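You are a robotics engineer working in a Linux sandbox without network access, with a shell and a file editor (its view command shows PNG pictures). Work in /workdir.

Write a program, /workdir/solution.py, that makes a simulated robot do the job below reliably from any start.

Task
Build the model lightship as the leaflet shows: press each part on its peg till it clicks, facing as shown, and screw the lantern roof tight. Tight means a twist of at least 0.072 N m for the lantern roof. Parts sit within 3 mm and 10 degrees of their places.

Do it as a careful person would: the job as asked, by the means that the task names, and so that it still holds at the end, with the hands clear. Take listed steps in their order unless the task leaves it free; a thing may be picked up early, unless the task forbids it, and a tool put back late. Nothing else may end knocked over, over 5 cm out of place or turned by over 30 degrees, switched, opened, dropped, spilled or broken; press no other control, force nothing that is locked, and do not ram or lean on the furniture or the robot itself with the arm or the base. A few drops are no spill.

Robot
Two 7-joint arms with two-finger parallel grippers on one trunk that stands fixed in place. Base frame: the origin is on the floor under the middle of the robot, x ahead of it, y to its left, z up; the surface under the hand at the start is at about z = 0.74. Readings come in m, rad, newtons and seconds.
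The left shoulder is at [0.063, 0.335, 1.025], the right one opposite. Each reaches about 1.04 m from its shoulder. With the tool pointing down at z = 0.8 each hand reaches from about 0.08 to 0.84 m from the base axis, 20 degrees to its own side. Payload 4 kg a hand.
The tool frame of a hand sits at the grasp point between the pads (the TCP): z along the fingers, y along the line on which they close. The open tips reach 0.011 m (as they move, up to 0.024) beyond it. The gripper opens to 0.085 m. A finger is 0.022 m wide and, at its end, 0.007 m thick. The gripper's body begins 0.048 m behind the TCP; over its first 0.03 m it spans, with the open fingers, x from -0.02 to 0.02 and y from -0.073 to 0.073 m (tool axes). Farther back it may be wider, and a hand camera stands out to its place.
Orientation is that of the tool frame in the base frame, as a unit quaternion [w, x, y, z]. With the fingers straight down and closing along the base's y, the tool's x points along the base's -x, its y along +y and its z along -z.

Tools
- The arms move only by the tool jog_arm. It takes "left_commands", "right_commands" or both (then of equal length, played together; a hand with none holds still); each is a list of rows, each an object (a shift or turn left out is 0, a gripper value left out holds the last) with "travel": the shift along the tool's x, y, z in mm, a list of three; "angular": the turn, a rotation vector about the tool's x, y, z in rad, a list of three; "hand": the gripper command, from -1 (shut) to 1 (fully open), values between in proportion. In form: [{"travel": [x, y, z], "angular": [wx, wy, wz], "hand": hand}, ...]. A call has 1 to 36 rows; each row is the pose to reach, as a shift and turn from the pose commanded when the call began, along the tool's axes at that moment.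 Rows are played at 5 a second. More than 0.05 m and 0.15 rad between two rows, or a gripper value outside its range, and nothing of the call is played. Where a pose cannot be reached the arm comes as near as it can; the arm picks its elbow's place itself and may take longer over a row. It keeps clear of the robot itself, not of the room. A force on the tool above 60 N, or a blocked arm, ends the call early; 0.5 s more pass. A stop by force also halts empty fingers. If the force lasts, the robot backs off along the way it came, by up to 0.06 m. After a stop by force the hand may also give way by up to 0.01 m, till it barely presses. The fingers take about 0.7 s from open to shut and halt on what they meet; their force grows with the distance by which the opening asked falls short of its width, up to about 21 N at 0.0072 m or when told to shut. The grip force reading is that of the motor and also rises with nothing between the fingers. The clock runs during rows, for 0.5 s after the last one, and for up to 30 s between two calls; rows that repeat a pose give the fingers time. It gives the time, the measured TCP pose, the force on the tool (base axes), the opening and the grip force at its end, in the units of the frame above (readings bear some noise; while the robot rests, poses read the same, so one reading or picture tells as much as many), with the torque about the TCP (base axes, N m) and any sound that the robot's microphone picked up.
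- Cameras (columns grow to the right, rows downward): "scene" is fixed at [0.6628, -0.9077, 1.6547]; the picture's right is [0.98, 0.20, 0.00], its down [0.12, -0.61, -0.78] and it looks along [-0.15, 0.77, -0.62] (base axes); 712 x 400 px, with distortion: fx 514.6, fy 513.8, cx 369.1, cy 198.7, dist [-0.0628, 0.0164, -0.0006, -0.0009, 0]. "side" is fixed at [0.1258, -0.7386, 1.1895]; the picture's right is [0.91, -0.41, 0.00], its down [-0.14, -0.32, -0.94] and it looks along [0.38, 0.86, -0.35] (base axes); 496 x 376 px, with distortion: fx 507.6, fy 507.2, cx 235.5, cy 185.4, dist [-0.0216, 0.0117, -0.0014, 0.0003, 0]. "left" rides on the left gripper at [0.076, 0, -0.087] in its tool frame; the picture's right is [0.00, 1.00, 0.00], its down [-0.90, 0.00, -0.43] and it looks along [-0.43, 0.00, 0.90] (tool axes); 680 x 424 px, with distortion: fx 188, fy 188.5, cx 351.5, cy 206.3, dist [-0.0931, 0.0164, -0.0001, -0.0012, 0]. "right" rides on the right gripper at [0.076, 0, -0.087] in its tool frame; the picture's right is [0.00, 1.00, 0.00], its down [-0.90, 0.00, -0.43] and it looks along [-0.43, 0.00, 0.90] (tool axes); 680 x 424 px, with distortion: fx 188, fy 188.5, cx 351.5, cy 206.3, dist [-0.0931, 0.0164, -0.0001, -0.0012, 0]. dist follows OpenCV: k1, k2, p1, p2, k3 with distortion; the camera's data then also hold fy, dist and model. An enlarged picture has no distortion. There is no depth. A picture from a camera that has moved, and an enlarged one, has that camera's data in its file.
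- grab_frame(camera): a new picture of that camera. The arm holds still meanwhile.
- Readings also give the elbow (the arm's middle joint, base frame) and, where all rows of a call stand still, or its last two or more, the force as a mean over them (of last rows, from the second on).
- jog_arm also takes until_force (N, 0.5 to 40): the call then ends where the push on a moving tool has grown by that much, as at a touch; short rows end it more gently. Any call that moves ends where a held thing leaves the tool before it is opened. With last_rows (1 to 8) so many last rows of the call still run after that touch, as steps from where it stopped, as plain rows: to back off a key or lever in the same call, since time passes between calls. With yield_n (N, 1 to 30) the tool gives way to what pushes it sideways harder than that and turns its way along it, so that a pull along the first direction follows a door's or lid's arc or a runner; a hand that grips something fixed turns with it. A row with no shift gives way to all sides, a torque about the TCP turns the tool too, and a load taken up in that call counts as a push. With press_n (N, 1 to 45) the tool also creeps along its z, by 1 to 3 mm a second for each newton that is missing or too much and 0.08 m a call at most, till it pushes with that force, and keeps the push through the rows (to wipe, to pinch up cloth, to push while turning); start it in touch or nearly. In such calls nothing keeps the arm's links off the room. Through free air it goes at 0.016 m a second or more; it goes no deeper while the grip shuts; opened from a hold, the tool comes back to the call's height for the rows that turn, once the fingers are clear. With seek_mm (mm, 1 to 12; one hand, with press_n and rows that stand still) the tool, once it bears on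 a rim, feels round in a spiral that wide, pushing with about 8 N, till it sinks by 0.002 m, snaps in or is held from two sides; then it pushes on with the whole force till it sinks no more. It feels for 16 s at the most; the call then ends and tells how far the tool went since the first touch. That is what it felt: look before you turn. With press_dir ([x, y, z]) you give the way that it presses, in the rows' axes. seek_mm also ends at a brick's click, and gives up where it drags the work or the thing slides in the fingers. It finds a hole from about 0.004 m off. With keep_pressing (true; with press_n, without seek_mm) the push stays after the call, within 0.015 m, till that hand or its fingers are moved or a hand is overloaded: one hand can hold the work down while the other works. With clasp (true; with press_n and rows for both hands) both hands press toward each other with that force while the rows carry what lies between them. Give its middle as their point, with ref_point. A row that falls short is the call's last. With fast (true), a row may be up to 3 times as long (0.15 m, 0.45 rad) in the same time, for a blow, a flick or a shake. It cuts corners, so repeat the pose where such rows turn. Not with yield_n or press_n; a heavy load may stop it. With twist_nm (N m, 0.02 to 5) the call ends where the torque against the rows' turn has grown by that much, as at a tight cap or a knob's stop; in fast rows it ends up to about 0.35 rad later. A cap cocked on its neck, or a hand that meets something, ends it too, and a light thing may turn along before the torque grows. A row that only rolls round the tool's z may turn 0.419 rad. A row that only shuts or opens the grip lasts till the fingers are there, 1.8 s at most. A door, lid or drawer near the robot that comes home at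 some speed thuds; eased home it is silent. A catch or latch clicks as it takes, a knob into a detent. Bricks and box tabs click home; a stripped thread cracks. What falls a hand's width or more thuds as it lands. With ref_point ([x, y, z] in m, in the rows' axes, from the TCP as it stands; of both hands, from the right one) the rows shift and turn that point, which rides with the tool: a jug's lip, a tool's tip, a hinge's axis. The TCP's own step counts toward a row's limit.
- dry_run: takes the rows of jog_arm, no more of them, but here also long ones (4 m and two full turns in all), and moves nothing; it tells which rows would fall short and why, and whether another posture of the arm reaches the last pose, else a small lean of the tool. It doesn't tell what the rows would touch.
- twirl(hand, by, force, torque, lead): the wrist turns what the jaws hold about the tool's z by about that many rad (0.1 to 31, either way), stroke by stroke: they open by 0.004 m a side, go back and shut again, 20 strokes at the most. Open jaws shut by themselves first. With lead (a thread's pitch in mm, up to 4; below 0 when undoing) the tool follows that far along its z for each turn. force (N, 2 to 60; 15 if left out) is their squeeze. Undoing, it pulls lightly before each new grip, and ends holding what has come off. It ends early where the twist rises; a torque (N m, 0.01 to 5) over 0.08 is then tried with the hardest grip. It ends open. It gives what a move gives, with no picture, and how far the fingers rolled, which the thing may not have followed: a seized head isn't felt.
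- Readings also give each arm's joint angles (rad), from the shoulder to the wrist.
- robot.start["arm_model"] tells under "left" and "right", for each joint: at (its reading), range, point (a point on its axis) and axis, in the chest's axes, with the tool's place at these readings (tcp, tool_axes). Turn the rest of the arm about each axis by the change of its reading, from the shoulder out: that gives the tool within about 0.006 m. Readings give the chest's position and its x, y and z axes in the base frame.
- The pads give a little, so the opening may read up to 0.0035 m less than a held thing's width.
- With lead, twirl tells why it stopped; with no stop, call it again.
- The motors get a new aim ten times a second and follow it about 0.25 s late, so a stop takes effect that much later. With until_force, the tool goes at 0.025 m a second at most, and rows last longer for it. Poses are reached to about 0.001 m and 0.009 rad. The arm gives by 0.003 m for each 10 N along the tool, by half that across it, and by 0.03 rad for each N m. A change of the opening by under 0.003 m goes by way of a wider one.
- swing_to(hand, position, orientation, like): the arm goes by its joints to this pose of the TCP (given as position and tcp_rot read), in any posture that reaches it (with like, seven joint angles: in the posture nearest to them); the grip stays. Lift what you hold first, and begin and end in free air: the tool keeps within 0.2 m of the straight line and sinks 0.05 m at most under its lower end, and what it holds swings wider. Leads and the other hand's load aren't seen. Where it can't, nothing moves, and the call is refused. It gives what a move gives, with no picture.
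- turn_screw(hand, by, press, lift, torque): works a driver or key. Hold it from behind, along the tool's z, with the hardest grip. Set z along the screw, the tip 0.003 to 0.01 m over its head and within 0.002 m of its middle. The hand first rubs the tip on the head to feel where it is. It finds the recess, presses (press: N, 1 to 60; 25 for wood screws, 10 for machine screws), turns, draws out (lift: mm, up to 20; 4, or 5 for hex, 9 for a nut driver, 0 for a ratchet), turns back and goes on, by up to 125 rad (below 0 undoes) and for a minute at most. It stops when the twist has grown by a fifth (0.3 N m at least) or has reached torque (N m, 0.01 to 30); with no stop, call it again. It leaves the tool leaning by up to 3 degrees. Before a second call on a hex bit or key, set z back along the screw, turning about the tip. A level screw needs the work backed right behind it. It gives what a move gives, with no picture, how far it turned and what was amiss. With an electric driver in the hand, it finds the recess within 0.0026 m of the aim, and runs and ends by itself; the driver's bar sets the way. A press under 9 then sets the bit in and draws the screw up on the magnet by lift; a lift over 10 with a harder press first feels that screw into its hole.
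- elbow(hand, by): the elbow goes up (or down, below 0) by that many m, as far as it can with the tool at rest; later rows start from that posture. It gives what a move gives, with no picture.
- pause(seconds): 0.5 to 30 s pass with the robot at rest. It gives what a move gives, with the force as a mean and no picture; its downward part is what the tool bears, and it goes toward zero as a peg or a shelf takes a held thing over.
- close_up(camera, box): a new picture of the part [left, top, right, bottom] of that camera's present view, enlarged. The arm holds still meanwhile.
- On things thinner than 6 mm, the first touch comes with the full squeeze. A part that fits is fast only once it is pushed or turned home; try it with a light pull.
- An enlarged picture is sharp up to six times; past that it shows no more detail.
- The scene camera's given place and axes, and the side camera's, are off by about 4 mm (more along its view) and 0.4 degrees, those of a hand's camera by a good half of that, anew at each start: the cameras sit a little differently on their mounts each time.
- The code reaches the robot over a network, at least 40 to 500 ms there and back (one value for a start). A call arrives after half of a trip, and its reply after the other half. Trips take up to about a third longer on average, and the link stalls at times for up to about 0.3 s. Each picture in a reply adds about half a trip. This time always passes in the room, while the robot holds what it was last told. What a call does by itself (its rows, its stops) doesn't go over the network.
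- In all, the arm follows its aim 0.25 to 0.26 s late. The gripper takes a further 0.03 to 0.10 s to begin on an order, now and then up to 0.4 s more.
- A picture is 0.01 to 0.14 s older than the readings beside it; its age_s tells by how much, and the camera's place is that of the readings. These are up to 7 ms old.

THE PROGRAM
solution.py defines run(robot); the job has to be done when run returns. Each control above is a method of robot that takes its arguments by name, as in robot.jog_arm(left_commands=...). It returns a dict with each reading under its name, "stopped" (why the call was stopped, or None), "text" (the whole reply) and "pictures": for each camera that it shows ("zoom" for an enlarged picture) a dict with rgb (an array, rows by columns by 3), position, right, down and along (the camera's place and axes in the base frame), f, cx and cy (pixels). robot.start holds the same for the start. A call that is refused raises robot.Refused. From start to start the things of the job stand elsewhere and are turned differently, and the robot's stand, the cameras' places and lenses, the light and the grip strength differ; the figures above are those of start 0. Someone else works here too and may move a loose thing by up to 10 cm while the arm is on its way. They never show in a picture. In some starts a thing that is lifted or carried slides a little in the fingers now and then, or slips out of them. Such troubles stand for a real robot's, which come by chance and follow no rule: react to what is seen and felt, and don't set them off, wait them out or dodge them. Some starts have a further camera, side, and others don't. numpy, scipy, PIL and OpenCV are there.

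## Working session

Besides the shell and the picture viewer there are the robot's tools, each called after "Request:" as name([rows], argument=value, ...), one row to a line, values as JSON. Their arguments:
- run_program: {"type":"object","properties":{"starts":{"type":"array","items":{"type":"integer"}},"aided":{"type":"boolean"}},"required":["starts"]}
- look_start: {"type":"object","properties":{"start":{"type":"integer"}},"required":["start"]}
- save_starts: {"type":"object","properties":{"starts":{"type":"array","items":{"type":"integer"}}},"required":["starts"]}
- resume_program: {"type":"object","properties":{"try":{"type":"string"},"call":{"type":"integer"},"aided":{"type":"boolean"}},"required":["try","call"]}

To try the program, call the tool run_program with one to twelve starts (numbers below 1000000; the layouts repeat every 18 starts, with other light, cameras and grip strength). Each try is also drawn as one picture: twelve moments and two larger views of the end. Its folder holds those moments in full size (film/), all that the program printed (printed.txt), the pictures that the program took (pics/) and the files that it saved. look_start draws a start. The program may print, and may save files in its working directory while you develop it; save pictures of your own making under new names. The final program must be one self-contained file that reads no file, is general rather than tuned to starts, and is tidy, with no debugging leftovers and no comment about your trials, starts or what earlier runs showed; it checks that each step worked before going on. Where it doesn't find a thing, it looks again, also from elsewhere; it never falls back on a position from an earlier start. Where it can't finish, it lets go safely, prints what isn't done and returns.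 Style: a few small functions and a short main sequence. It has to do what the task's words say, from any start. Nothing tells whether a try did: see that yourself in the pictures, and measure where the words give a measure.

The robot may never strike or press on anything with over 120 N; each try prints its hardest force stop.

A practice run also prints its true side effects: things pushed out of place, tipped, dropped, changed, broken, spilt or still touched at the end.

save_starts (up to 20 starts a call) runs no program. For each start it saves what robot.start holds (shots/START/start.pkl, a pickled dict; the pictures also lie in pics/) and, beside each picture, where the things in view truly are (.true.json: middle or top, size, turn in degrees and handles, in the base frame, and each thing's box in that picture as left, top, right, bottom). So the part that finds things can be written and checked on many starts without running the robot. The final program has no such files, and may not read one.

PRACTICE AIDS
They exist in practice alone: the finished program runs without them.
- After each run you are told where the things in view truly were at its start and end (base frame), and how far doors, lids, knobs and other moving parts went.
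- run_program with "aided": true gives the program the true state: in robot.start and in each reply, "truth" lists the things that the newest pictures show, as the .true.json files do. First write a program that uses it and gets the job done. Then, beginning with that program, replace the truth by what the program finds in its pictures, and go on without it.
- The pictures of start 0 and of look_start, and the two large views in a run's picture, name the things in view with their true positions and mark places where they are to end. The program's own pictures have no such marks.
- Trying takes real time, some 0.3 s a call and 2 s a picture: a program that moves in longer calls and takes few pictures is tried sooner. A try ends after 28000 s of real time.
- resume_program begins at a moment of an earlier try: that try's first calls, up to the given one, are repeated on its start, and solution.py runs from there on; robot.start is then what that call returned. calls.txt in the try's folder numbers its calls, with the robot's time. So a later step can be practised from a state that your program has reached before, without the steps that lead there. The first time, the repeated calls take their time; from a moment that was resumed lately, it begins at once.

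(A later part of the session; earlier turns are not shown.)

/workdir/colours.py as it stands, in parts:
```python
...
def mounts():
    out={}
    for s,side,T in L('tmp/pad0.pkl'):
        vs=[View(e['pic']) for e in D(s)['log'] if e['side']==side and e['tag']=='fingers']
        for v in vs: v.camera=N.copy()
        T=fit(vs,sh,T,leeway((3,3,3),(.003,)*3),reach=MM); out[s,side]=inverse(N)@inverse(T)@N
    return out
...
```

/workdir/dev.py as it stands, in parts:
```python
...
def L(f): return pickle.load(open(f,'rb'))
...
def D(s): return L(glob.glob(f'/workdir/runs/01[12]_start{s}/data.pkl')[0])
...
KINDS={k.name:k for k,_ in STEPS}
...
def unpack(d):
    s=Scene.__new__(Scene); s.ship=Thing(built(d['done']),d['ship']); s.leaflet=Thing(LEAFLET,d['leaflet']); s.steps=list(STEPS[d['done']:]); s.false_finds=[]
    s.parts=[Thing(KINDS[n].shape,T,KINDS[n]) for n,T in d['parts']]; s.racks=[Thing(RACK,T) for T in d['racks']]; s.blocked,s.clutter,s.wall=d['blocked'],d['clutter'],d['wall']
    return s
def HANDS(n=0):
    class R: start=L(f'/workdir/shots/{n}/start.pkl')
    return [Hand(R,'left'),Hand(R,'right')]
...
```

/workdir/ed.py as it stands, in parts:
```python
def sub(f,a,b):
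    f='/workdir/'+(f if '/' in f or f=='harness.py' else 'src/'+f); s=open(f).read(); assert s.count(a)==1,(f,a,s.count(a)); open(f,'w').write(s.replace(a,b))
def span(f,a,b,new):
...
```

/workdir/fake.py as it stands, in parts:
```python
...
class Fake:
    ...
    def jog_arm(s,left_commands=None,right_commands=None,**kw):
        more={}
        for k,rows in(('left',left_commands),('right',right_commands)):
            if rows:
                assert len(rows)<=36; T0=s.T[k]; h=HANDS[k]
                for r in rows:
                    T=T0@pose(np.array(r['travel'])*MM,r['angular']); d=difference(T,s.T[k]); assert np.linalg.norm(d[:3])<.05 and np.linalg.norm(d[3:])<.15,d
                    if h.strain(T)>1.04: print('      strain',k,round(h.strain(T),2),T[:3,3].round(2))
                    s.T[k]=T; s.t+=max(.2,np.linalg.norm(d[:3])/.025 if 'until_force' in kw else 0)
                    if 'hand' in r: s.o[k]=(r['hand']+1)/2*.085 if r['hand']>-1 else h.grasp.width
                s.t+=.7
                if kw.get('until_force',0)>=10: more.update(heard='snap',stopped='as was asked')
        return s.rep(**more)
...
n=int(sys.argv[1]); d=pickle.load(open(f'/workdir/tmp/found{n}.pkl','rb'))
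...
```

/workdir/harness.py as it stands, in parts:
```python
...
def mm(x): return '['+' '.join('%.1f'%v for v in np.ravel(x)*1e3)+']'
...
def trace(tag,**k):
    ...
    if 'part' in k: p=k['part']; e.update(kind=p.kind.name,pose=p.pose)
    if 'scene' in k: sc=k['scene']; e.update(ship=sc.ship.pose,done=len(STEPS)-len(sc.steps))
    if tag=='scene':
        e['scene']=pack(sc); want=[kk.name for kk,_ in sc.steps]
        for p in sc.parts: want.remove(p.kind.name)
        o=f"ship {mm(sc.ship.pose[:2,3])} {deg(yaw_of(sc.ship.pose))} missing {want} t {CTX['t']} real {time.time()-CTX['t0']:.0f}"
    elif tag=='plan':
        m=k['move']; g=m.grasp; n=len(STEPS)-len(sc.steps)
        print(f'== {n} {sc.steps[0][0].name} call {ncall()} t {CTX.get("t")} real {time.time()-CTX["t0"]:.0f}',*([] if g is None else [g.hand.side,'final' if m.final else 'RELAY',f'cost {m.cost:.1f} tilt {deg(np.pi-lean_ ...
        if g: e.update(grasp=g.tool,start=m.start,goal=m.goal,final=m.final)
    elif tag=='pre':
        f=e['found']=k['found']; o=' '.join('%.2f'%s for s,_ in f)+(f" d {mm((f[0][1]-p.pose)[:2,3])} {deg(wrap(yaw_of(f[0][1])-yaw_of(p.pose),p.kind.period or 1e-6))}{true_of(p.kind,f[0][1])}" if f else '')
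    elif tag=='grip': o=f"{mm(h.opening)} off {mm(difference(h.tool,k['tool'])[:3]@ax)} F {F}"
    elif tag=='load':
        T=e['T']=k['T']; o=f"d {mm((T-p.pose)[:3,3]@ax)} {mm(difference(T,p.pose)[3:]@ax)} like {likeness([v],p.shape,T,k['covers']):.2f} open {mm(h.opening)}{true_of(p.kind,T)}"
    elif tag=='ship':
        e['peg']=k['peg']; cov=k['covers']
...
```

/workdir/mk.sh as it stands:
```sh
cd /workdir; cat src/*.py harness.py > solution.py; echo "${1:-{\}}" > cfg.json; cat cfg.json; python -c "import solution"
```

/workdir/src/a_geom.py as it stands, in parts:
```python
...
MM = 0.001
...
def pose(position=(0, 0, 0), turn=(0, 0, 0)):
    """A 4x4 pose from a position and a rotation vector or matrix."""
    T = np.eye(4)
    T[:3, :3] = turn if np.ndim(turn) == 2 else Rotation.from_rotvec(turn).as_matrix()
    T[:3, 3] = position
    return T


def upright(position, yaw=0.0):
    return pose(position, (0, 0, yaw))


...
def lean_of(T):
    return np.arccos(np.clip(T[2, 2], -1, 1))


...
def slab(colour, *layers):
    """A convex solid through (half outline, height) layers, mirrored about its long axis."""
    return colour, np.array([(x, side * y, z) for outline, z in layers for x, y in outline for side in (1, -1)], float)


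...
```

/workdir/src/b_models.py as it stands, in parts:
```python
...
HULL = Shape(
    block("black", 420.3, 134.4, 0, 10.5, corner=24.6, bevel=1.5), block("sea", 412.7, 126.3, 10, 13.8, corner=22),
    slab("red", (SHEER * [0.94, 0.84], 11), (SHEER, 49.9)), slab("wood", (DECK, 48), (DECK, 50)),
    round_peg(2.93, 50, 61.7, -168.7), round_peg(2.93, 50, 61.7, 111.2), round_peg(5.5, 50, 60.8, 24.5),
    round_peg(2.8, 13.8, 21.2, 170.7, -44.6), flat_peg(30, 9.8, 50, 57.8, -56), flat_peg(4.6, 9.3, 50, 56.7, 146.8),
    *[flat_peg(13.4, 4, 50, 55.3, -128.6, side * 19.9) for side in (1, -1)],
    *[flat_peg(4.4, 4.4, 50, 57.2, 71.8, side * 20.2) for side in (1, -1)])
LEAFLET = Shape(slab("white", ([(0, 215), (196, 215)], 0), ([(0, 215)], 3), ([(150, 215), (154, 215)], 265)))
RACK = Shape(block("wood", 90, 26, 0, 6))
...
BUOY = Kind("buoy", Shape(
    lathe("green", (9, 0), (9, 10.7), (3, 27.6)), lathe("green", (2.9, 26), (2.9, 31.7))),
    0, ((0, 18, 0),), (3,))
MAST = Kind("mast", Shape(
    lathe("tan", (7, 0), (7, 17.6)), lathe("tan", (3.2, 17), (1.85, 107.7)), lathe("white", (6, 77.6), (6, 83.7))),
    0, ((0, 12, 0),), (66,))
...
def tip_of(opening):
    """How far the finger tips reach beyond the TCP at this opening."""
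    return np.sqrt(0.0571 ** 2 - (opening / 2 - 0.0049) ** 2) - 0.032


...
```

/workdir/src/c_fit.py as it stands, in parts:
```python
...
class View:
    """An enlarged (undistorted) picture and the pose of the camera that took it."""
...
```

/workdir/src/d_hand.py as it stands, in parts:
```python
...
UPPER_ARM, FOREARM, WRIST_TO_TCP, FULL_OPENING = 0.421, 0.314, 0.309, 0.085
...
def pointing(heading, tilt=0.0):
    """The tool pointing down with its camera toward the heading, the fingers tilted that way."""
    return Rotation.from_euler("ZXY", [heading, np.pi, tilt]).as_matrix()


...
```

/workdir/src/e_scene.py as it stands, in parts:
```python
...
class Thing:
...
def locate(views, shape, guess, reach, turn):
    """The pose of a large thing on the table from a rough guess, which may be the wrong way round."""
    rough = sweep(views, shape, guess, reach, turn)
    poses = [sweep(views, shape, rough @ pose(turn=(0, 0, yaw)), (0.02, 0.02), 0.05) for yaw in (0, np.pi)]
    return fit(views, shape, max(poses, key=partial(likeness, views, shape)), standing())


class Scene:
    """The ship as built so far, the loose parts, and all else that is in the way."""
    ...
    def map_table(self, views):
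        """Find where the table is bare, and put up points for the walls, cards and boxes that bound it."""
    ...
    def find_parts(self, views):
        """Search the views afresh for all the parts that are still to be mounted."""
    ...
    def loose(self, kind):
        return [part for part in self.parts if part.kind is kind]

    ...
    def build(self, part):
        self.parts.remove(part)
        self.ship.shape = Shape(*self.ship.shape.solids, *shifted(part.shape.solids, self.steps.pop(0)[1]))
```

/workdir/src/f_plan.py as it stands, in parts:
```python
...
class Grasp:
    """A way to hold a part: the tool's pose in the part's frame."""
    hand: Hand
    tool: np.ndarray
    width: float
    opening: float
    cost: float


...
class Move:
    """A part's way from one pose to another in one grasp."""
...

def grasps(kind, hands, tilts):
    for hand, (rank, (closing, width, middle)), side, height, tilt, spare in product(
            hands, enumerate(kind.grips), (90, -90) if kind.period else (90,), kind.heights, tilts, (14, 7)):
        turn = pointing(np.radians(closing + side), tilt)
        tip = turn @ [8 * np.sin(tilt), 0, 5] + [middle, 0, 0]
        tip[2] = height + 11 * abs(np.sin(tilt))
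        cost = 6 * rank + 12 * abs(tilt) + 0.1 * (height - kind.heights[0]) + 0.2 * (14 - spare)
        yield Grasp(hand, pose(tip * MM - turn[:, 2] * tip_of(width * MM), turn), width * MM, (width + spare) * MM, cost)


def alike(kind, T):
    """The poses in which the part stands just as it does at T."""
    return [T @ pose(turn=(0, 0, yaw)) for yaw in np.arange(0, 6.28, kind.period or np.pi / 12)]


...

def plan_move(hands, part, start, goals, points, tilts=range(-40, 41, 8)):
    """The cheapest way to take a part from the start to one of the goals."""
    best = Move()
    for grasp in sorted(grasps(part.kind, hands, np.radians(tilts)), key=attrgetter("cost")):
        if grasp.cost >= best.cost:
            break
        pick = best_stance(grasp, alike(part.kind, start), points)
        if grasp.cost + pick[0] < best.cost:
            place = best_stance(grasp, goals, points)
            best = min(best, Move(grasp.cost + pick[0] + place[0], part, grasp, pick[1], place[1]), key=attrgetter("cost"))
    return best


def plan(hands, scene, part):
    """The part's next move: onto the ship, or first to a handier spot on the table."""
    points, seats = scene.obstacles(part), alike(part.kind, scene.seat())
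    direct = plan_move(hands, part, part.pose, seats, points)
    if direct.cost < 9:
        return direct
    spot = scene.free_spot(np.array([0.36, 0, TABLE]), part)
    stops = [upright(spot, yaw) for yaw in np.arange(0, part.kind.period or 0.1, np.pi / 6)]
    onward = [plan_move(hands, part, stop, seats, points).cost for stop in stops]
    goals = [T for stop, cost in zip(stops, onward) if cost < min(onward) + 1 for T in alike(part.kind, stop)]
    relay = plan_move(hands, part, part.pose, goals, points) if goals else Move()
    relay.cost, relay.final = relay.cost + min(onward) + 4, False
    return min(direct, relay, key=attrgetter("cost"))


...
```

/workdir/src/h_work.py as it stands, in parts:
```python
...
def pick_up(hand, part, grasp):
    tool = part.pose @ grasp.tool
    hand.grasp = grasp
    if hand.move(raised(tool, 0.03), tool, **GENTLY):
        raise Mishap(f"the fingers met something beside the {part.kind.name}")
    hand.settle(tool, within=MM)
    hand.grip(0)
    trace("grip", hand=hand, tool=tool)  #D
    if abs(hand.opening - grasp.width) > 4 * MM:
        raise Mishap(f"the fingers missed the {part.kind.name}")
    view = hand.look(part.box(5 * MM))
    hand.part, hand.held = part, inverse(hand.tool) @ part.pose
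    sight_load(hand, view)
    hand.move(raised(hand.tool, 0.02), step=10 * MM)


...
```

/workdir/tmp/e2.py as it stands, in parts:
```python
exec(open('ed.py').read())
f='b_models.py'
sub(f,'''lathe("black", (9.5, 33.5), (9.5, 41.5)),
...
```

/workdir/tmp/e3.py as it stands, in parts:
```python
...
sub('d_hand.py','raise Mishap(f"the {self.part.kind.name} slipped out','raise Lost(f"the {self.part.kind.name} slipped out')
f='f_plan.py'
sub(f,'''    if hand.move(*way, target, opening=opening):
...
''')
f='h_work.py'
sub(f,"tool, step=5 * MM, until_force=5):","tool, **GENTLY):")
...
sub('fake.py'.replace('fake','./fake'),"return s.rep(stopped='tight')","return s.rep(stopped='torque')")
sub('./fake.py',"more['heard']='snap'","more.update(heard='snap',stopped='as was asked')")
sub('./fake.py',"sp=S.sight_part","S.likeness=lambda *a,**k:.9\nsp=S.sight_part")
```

View /workdir/v/t.png

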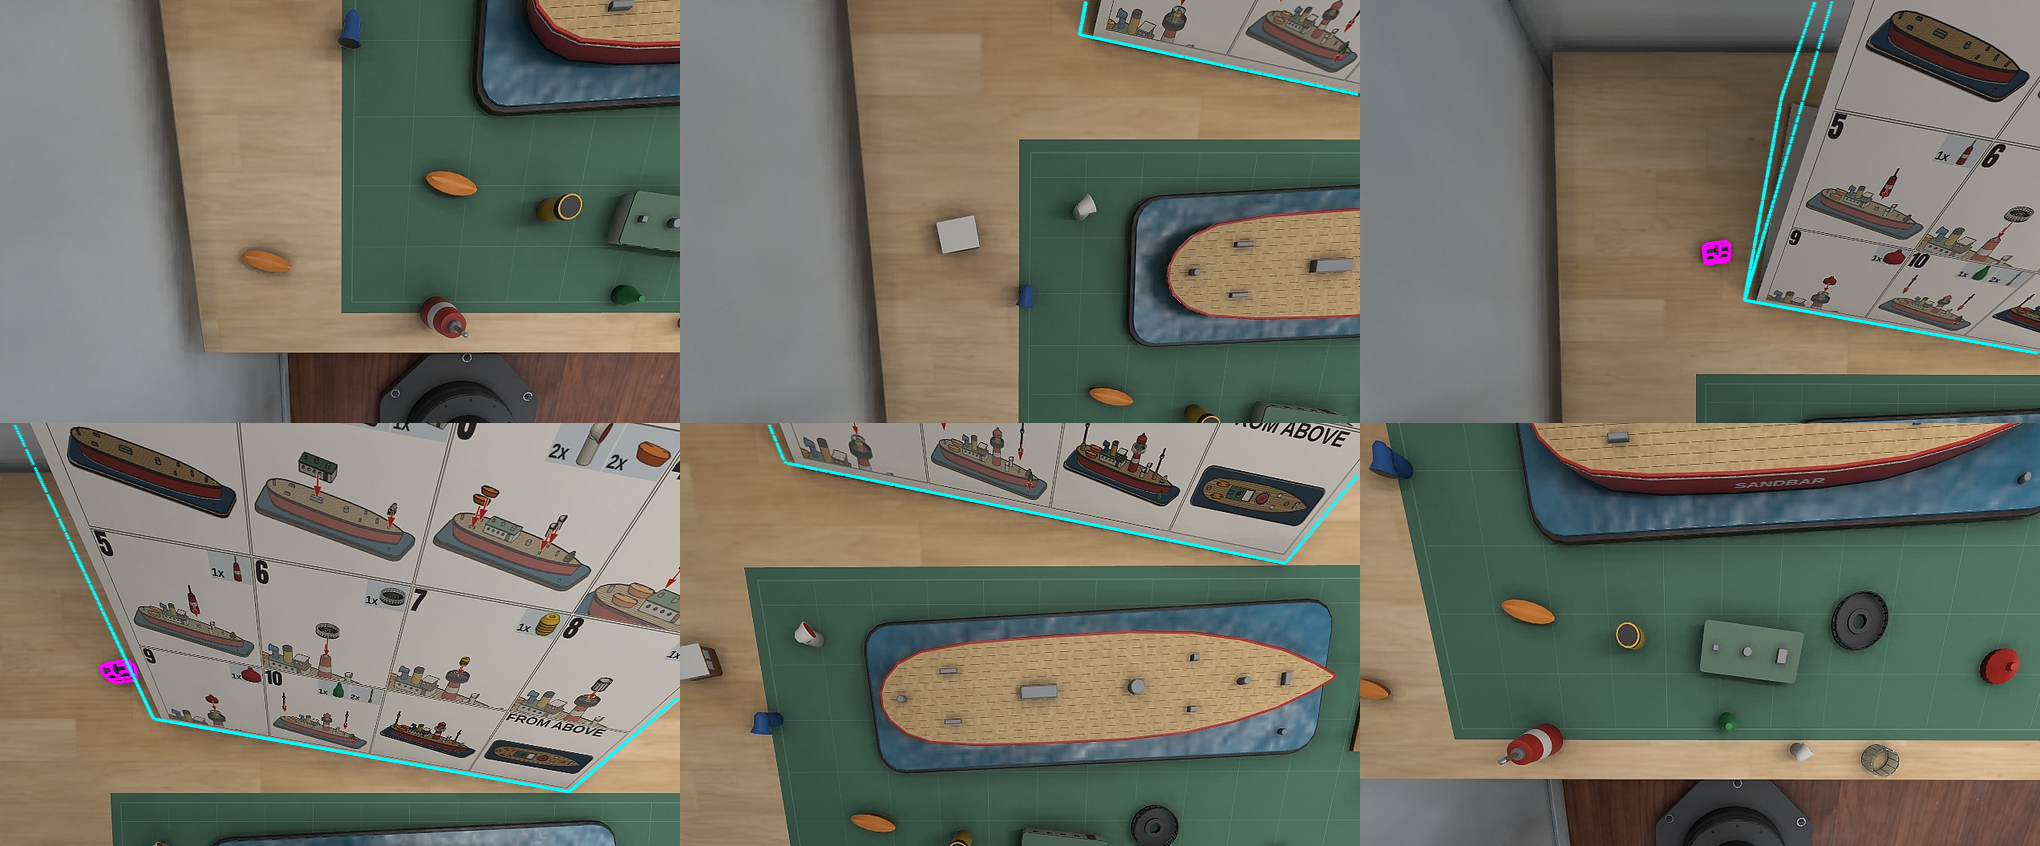

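```bash
cd /workdir && export OMP_NUM_THREADS=1 OPENBLAS_NUM_THREADS=1 && cat > tmp/e5.py <<'E'
exec(open('ed.py').read())
f='f_plan.py'
span(f,"def grasps","def alike",'''def grasps(kind, hands, tilts=range(-40, 41, 8), skews=(0,)):
    """The kind's grips, with the fingers tilted about their closing line or skewed about the upright (in degrees)."""
    for hand, (rank, (closing, width, middle)), skew, side, height, tilt, spare in product(
            hands, enumerate(kind.grips), skews, (90, -90) if kind.period else (90,), kind.heights, np.radians(tilts), (14, 7)):
        turn = pointing(np.radians(closing + skew + side), tilt)
        tip = turn @ [8 * np.sin(tilt), 0, 5] + [middle, 0, 0]
        tip[2] = height + 11 * abs(np.sin(tilt))
        span = np.ptp(kind.shape.corners @ turn[:, 1]) if skew else width * MM
        cost = 6 * rank + 0.3 * abs(skew) + 12 * abs(tilt) + 0.1 * (height - kind.heights[0]) + 0.2 * (14 - spare)
        if span + spare * MM < FULL_OPENING:
            tool = pose(tip * MM - turn[:, 2] * tip_of(width * MM), turn)
            yield Grasp(hand, tool, (width * MM - 4 * MM, span + 4 * MM), span + spare * MM, cost)


''')
sub(f,"    width: float\n","    widths: tuple\n")
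span(f,"def plan_move","        if grasp.cost >= best",'''def plan_move(choices, part, start, goals, points):
    """The cheapest way to take a part from the start to one of the goals in one of those grasps."""
    best = Move()
    for grasp in sorted(choices, key=attrgetter("cost")):
''')
sub(f,"direct = plan_move(hands, part,","direct = plan_move(grasps(part.kind, hands), part,")
sub(f,"[plan_move(hands, part, stop,","[plan_move(grasps(part.kind, hands), part, stop,")
sub(f,"    relay = plan_move(hands, part, part.pose, goals, points) if goals else Move()","    choices = grasps(part.kind, hands, skews=(0, 20, -20, 35, -35) if part.kind.period else (0,))\n    relay = plan_move(choices, part, part.pose, goals, points) if goals else Move()")
sub('h_work.py',"if abs(hand.opening - grasp.width) > 4 * MM:","if not grasp.widths[0] < hand.opening < grasp.widths[1]:")
sub('harness.py',"mm([g.width,g.opening])","mm([g.widths[1]-.004,g.opening])")
sub('./fake.py',"h.grasp.width","h.grasp.widths[0]+.004")
sub('b_models.py','slab("white", ([(0, 215), (196, 215)], 0), ([(0, 215)], 3), ([(150, 215), (154, 215)], 265))','slab("white", ([(0, 215), (196, 215)], 0), ([(0, 215)], 3), ([(150, 215), (154, 215)], 265))')
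E
python tmp/e5.py; cat > mkfound.py <<'E'
exec(open('dev.py').read())
M=L('tmp/mounts.pkl'); P=L('tmp/poses.pkl')
for s in map(int,sys.argv[1:]):
    vs=[View(e['pic'],M[s,e['side']]) for e in D(s)['log'] if e['tag']=='survey']
    sc=Scene.__new__(Scene); sc.ship=Thing(HULL,P[s][0][1]); sc.leaflet=Thing(LEAFLET,locate(vs,LEAFLET,upright(sc.ship.pose[:3,3]+[.12,0,0]),(.08,.12),.4)); sc.map_table(vs)
    sc.steps=[(MAST,0),(MAST,0),(BUOY,0)]; sc.racks=[]; sc.false_finds=[]; sc.find_parts(vs)
    sc.parts+=[Thing(k.shape,T,k) for n,T in P[s] for k in KINDS.values() if n.endswith(k.name) and k is not MAST]
    pickle.dump(dict(ship=sc.ship.pose,leaflet=sc.leaflet.pose,done=0,parts=[(p.kind.name,p.pose) for p in sc.parts],racks=[r.pose for r in sc.racks],blocked=sc.blocked,clutter=sc.clutter,wall=sc.wall),open(f'tmp/found{s}.pkl','wb')); print(s,len(sc.parts))
E
cat > tplan.py <<'E'
exec(open('dev.py').read())
for s in map(int,sys.argv[1:]):
    sc=unpack(L(f'tmp/found{s}.pkl')); H=HANDS(s); o=f'{s}:'; t0=time.time()
    while sc.steps:
        k=sc.steps[0][0]; m=min([Move()]+[plan(H,sc,p) for p in sc.loose(k)],key=attrgetter('cost'))
        if not m.part: o+=f' NONE {k.name} {sc.loose(k)[0].pose[:2,3]};'; sc.build(sc.loose(k)[0]); continue
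        if m.cost>8: o+=f' {k.name[:8]} {"" if m.final else "RELAY "}{m.cost:.0f} t{np.degrees(np.pi-lean_of(m.grasp.tool)):.0f} w{m.grasp.widths[1]*1e3-4:.0f};'
        if m.final: sc.build(m.part)
        else: m.part.pose=m.goal
        if time.time()-t0>400: break
    print(o,'%.0fs'%(time.time()-t0),flush=True)
E
(python mkfound.py 9 11 13 14; python tplan.py 6 0 1 2 3 4 5 7 8) > tmp/o1.txt 2>&1 & python mkfound.py 15 16 17; sleep 15; python tplan.py 17 16 15 14 13 12 11 10 9; wait; cat tmp/o1.txt
```

```text
15 17
16 17
17 17
17: 9s
16: 10s
15: 14s
14: lifeboat 10 t8 w16; 22s
13: fog horn 11 t16 w13; 18s
12: ventilat 10 t32 w14; lifeboat 10 t32 w16; 30s
11: 16s
10: ventilat 8 t16 w14; 12s
9: 9s
9 17
11 17
13 17
14 17
6: windlass RELAY 49 t40 w26; 34s
0: 10s
1: 15s
2: wheelhou 9 t24 w34; 16s
3: 29s
4: 11s
5: 11s
7: lifeboat 10 t40 w16; wheelhou RELAY 15 t16 w26; 39s
8: 10s
```

```bash
cd /workdir && export OMP_NUM_THREADS=1 OPENBLAS_NUM_THREADS=1 && bash mk.sh '{"halt":2}' && (python fake.py 7 | grep -v "^   [a-z]" | cut -c1-170 > tmp/o1.txt & python fake.py 6 | grep -v "^   [a-z]" | cut -c1-170; wait; grep -v final tmp/o1.txt)
```

```text
{"halt":2}
== 0 windlass call 40 t 50.6 real 14 left RELAY cost 48.6 tilt 40.0 w [26.4 33.4] head 153.1 -125.0 at [905.1 319.6]
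== 0 windlass call 57 t 87.9 real 16 right final cost 5.5 tilt 8.0 w [16.0 30.0] head 180.0 2.8 at [470.0 140.0]
== 1 deckhouse call 81 t 131.2 real 18 left final cost 1.4 tilt 0.0 w [40.0 54.0] head -96.9 -87.2 at [524.1 55.0]
== 2 ventilator call 103 t 166.4 real 20 right final cost 2.6 tilt 8.0 w [13.6 27.6] head 43.7 2.8 at [436.8 3.2]
== 3 ventilator call 125 t 201.2 real 22 left final cost 3.3 tilt 8.0 w [13.6 27.6] head 31.3 2.8 at [726.8 283.7]
== 4 lifeboat call 147 t 236.4 real 24 left final cost 1.4 tilt 0.0 w [15.6 29.6] head 76.7 -87.2 at [555.4 246.0]
== 5 lifeboat call 168 t 269.9 real 25 left final cost 1.3 tilt 0.0 w [15.6 29.6] head -103.6 -87.2 at [493.2 407.1]
== 6 fog horn call 188 t 299.5 real 27 left final cost 5.0 tilt 8.0 w [18.5 32.5] head 82.6 2.8 at [656.7 332.5]
== 7 funnel call 209 t 332.8 real 28 left final cost 1.4 tilt 0.0 w [19.0 33.0] head -15.0 -87.2 at [535.7 156.8]
== 8 wheelhouse call 229 t 361.4 real 30 left final cost 1.9 tilt 0.0 w [34.0 48.0] head 10.2 -87.2 at [705.8 393.4]
== 9 light tower call 249 t 392.8 real 32 left final cost 2.9 tilt 8.0 w [24.5 38.5] head -60.0 -27.2 at [446.2 247.5]
== 10 railed gallery call 269 t 424.2 real 35 left final cost 2.9 tilt 8.0 w [46.0 60.0] head -30.0 -27.2 at [548.8 -40.3]
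== 11 beacon lens call 290 t 458.9 real 40 right final cost 6.5 tilt 8.0 w [15.6 29.6] head 15.0 32.8 at [587.7 -258.9]
== 12 lantern sleeve call 313 t 497.4 real 42 left final cost 4.0 tilt 8.0 w [25.0 39.0] head -45.0 -27.2 at [428.8 -75.0]
== 13 lantern roof call 336 t 537.1 real 45 right final cost 3.7 tilt 8.0 w [29.6 43.6] head 15.0 32.8 at [512.8 -172.9]
== 14 buoy call 361 t 571.5 real 47 right final cost 0.7 tilt 0.0 w [18.0 32.0] head 45.0 32.8 at [462.8 72.7]
== 15 mast call 382 t 605.8 real 51 left final cost 6.6 tilt 24.0 w [12.0 26.0] head -45.0 -12.2 at [643.6 -240.4]
      strain left 1.07 [ 0.64 -0.24  1.02]
      strain left 1.07 [ 0.64 -0.24  1.02]
== 16 mast call 404 t 645.6 real 54 right final cost 2.1 tilt 8.0 w [12.0 26.0] head 15.0 17.8 at [707.6 -240.5]
calls 428 t 687.7 real 56
no clear way
== 8 wheelhouse call 207 t 315.2 real 37 left RELAY cost 14.5 tilt 16.0 w [26.0 40.0] head -119.2 -30.0 at [646.0 428.4]
no clear way
no clear way
      strain left 1.06 [ 0.54 -0.24  0.95]
      strain left 1.06 [ 0.54 -0.24  0.95]
no clear way
      strain left 1.05 [ 0.54 -0.24  0.94]
      strain left 1.1 [ 0.54 -0.24  0.98]
      strain left 1.16 [ 0.54 -0.24  1.02]
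      strain left 1.16 [ 0.54 -0.24  1.02]
calls 421 t 668.2 real 63
```

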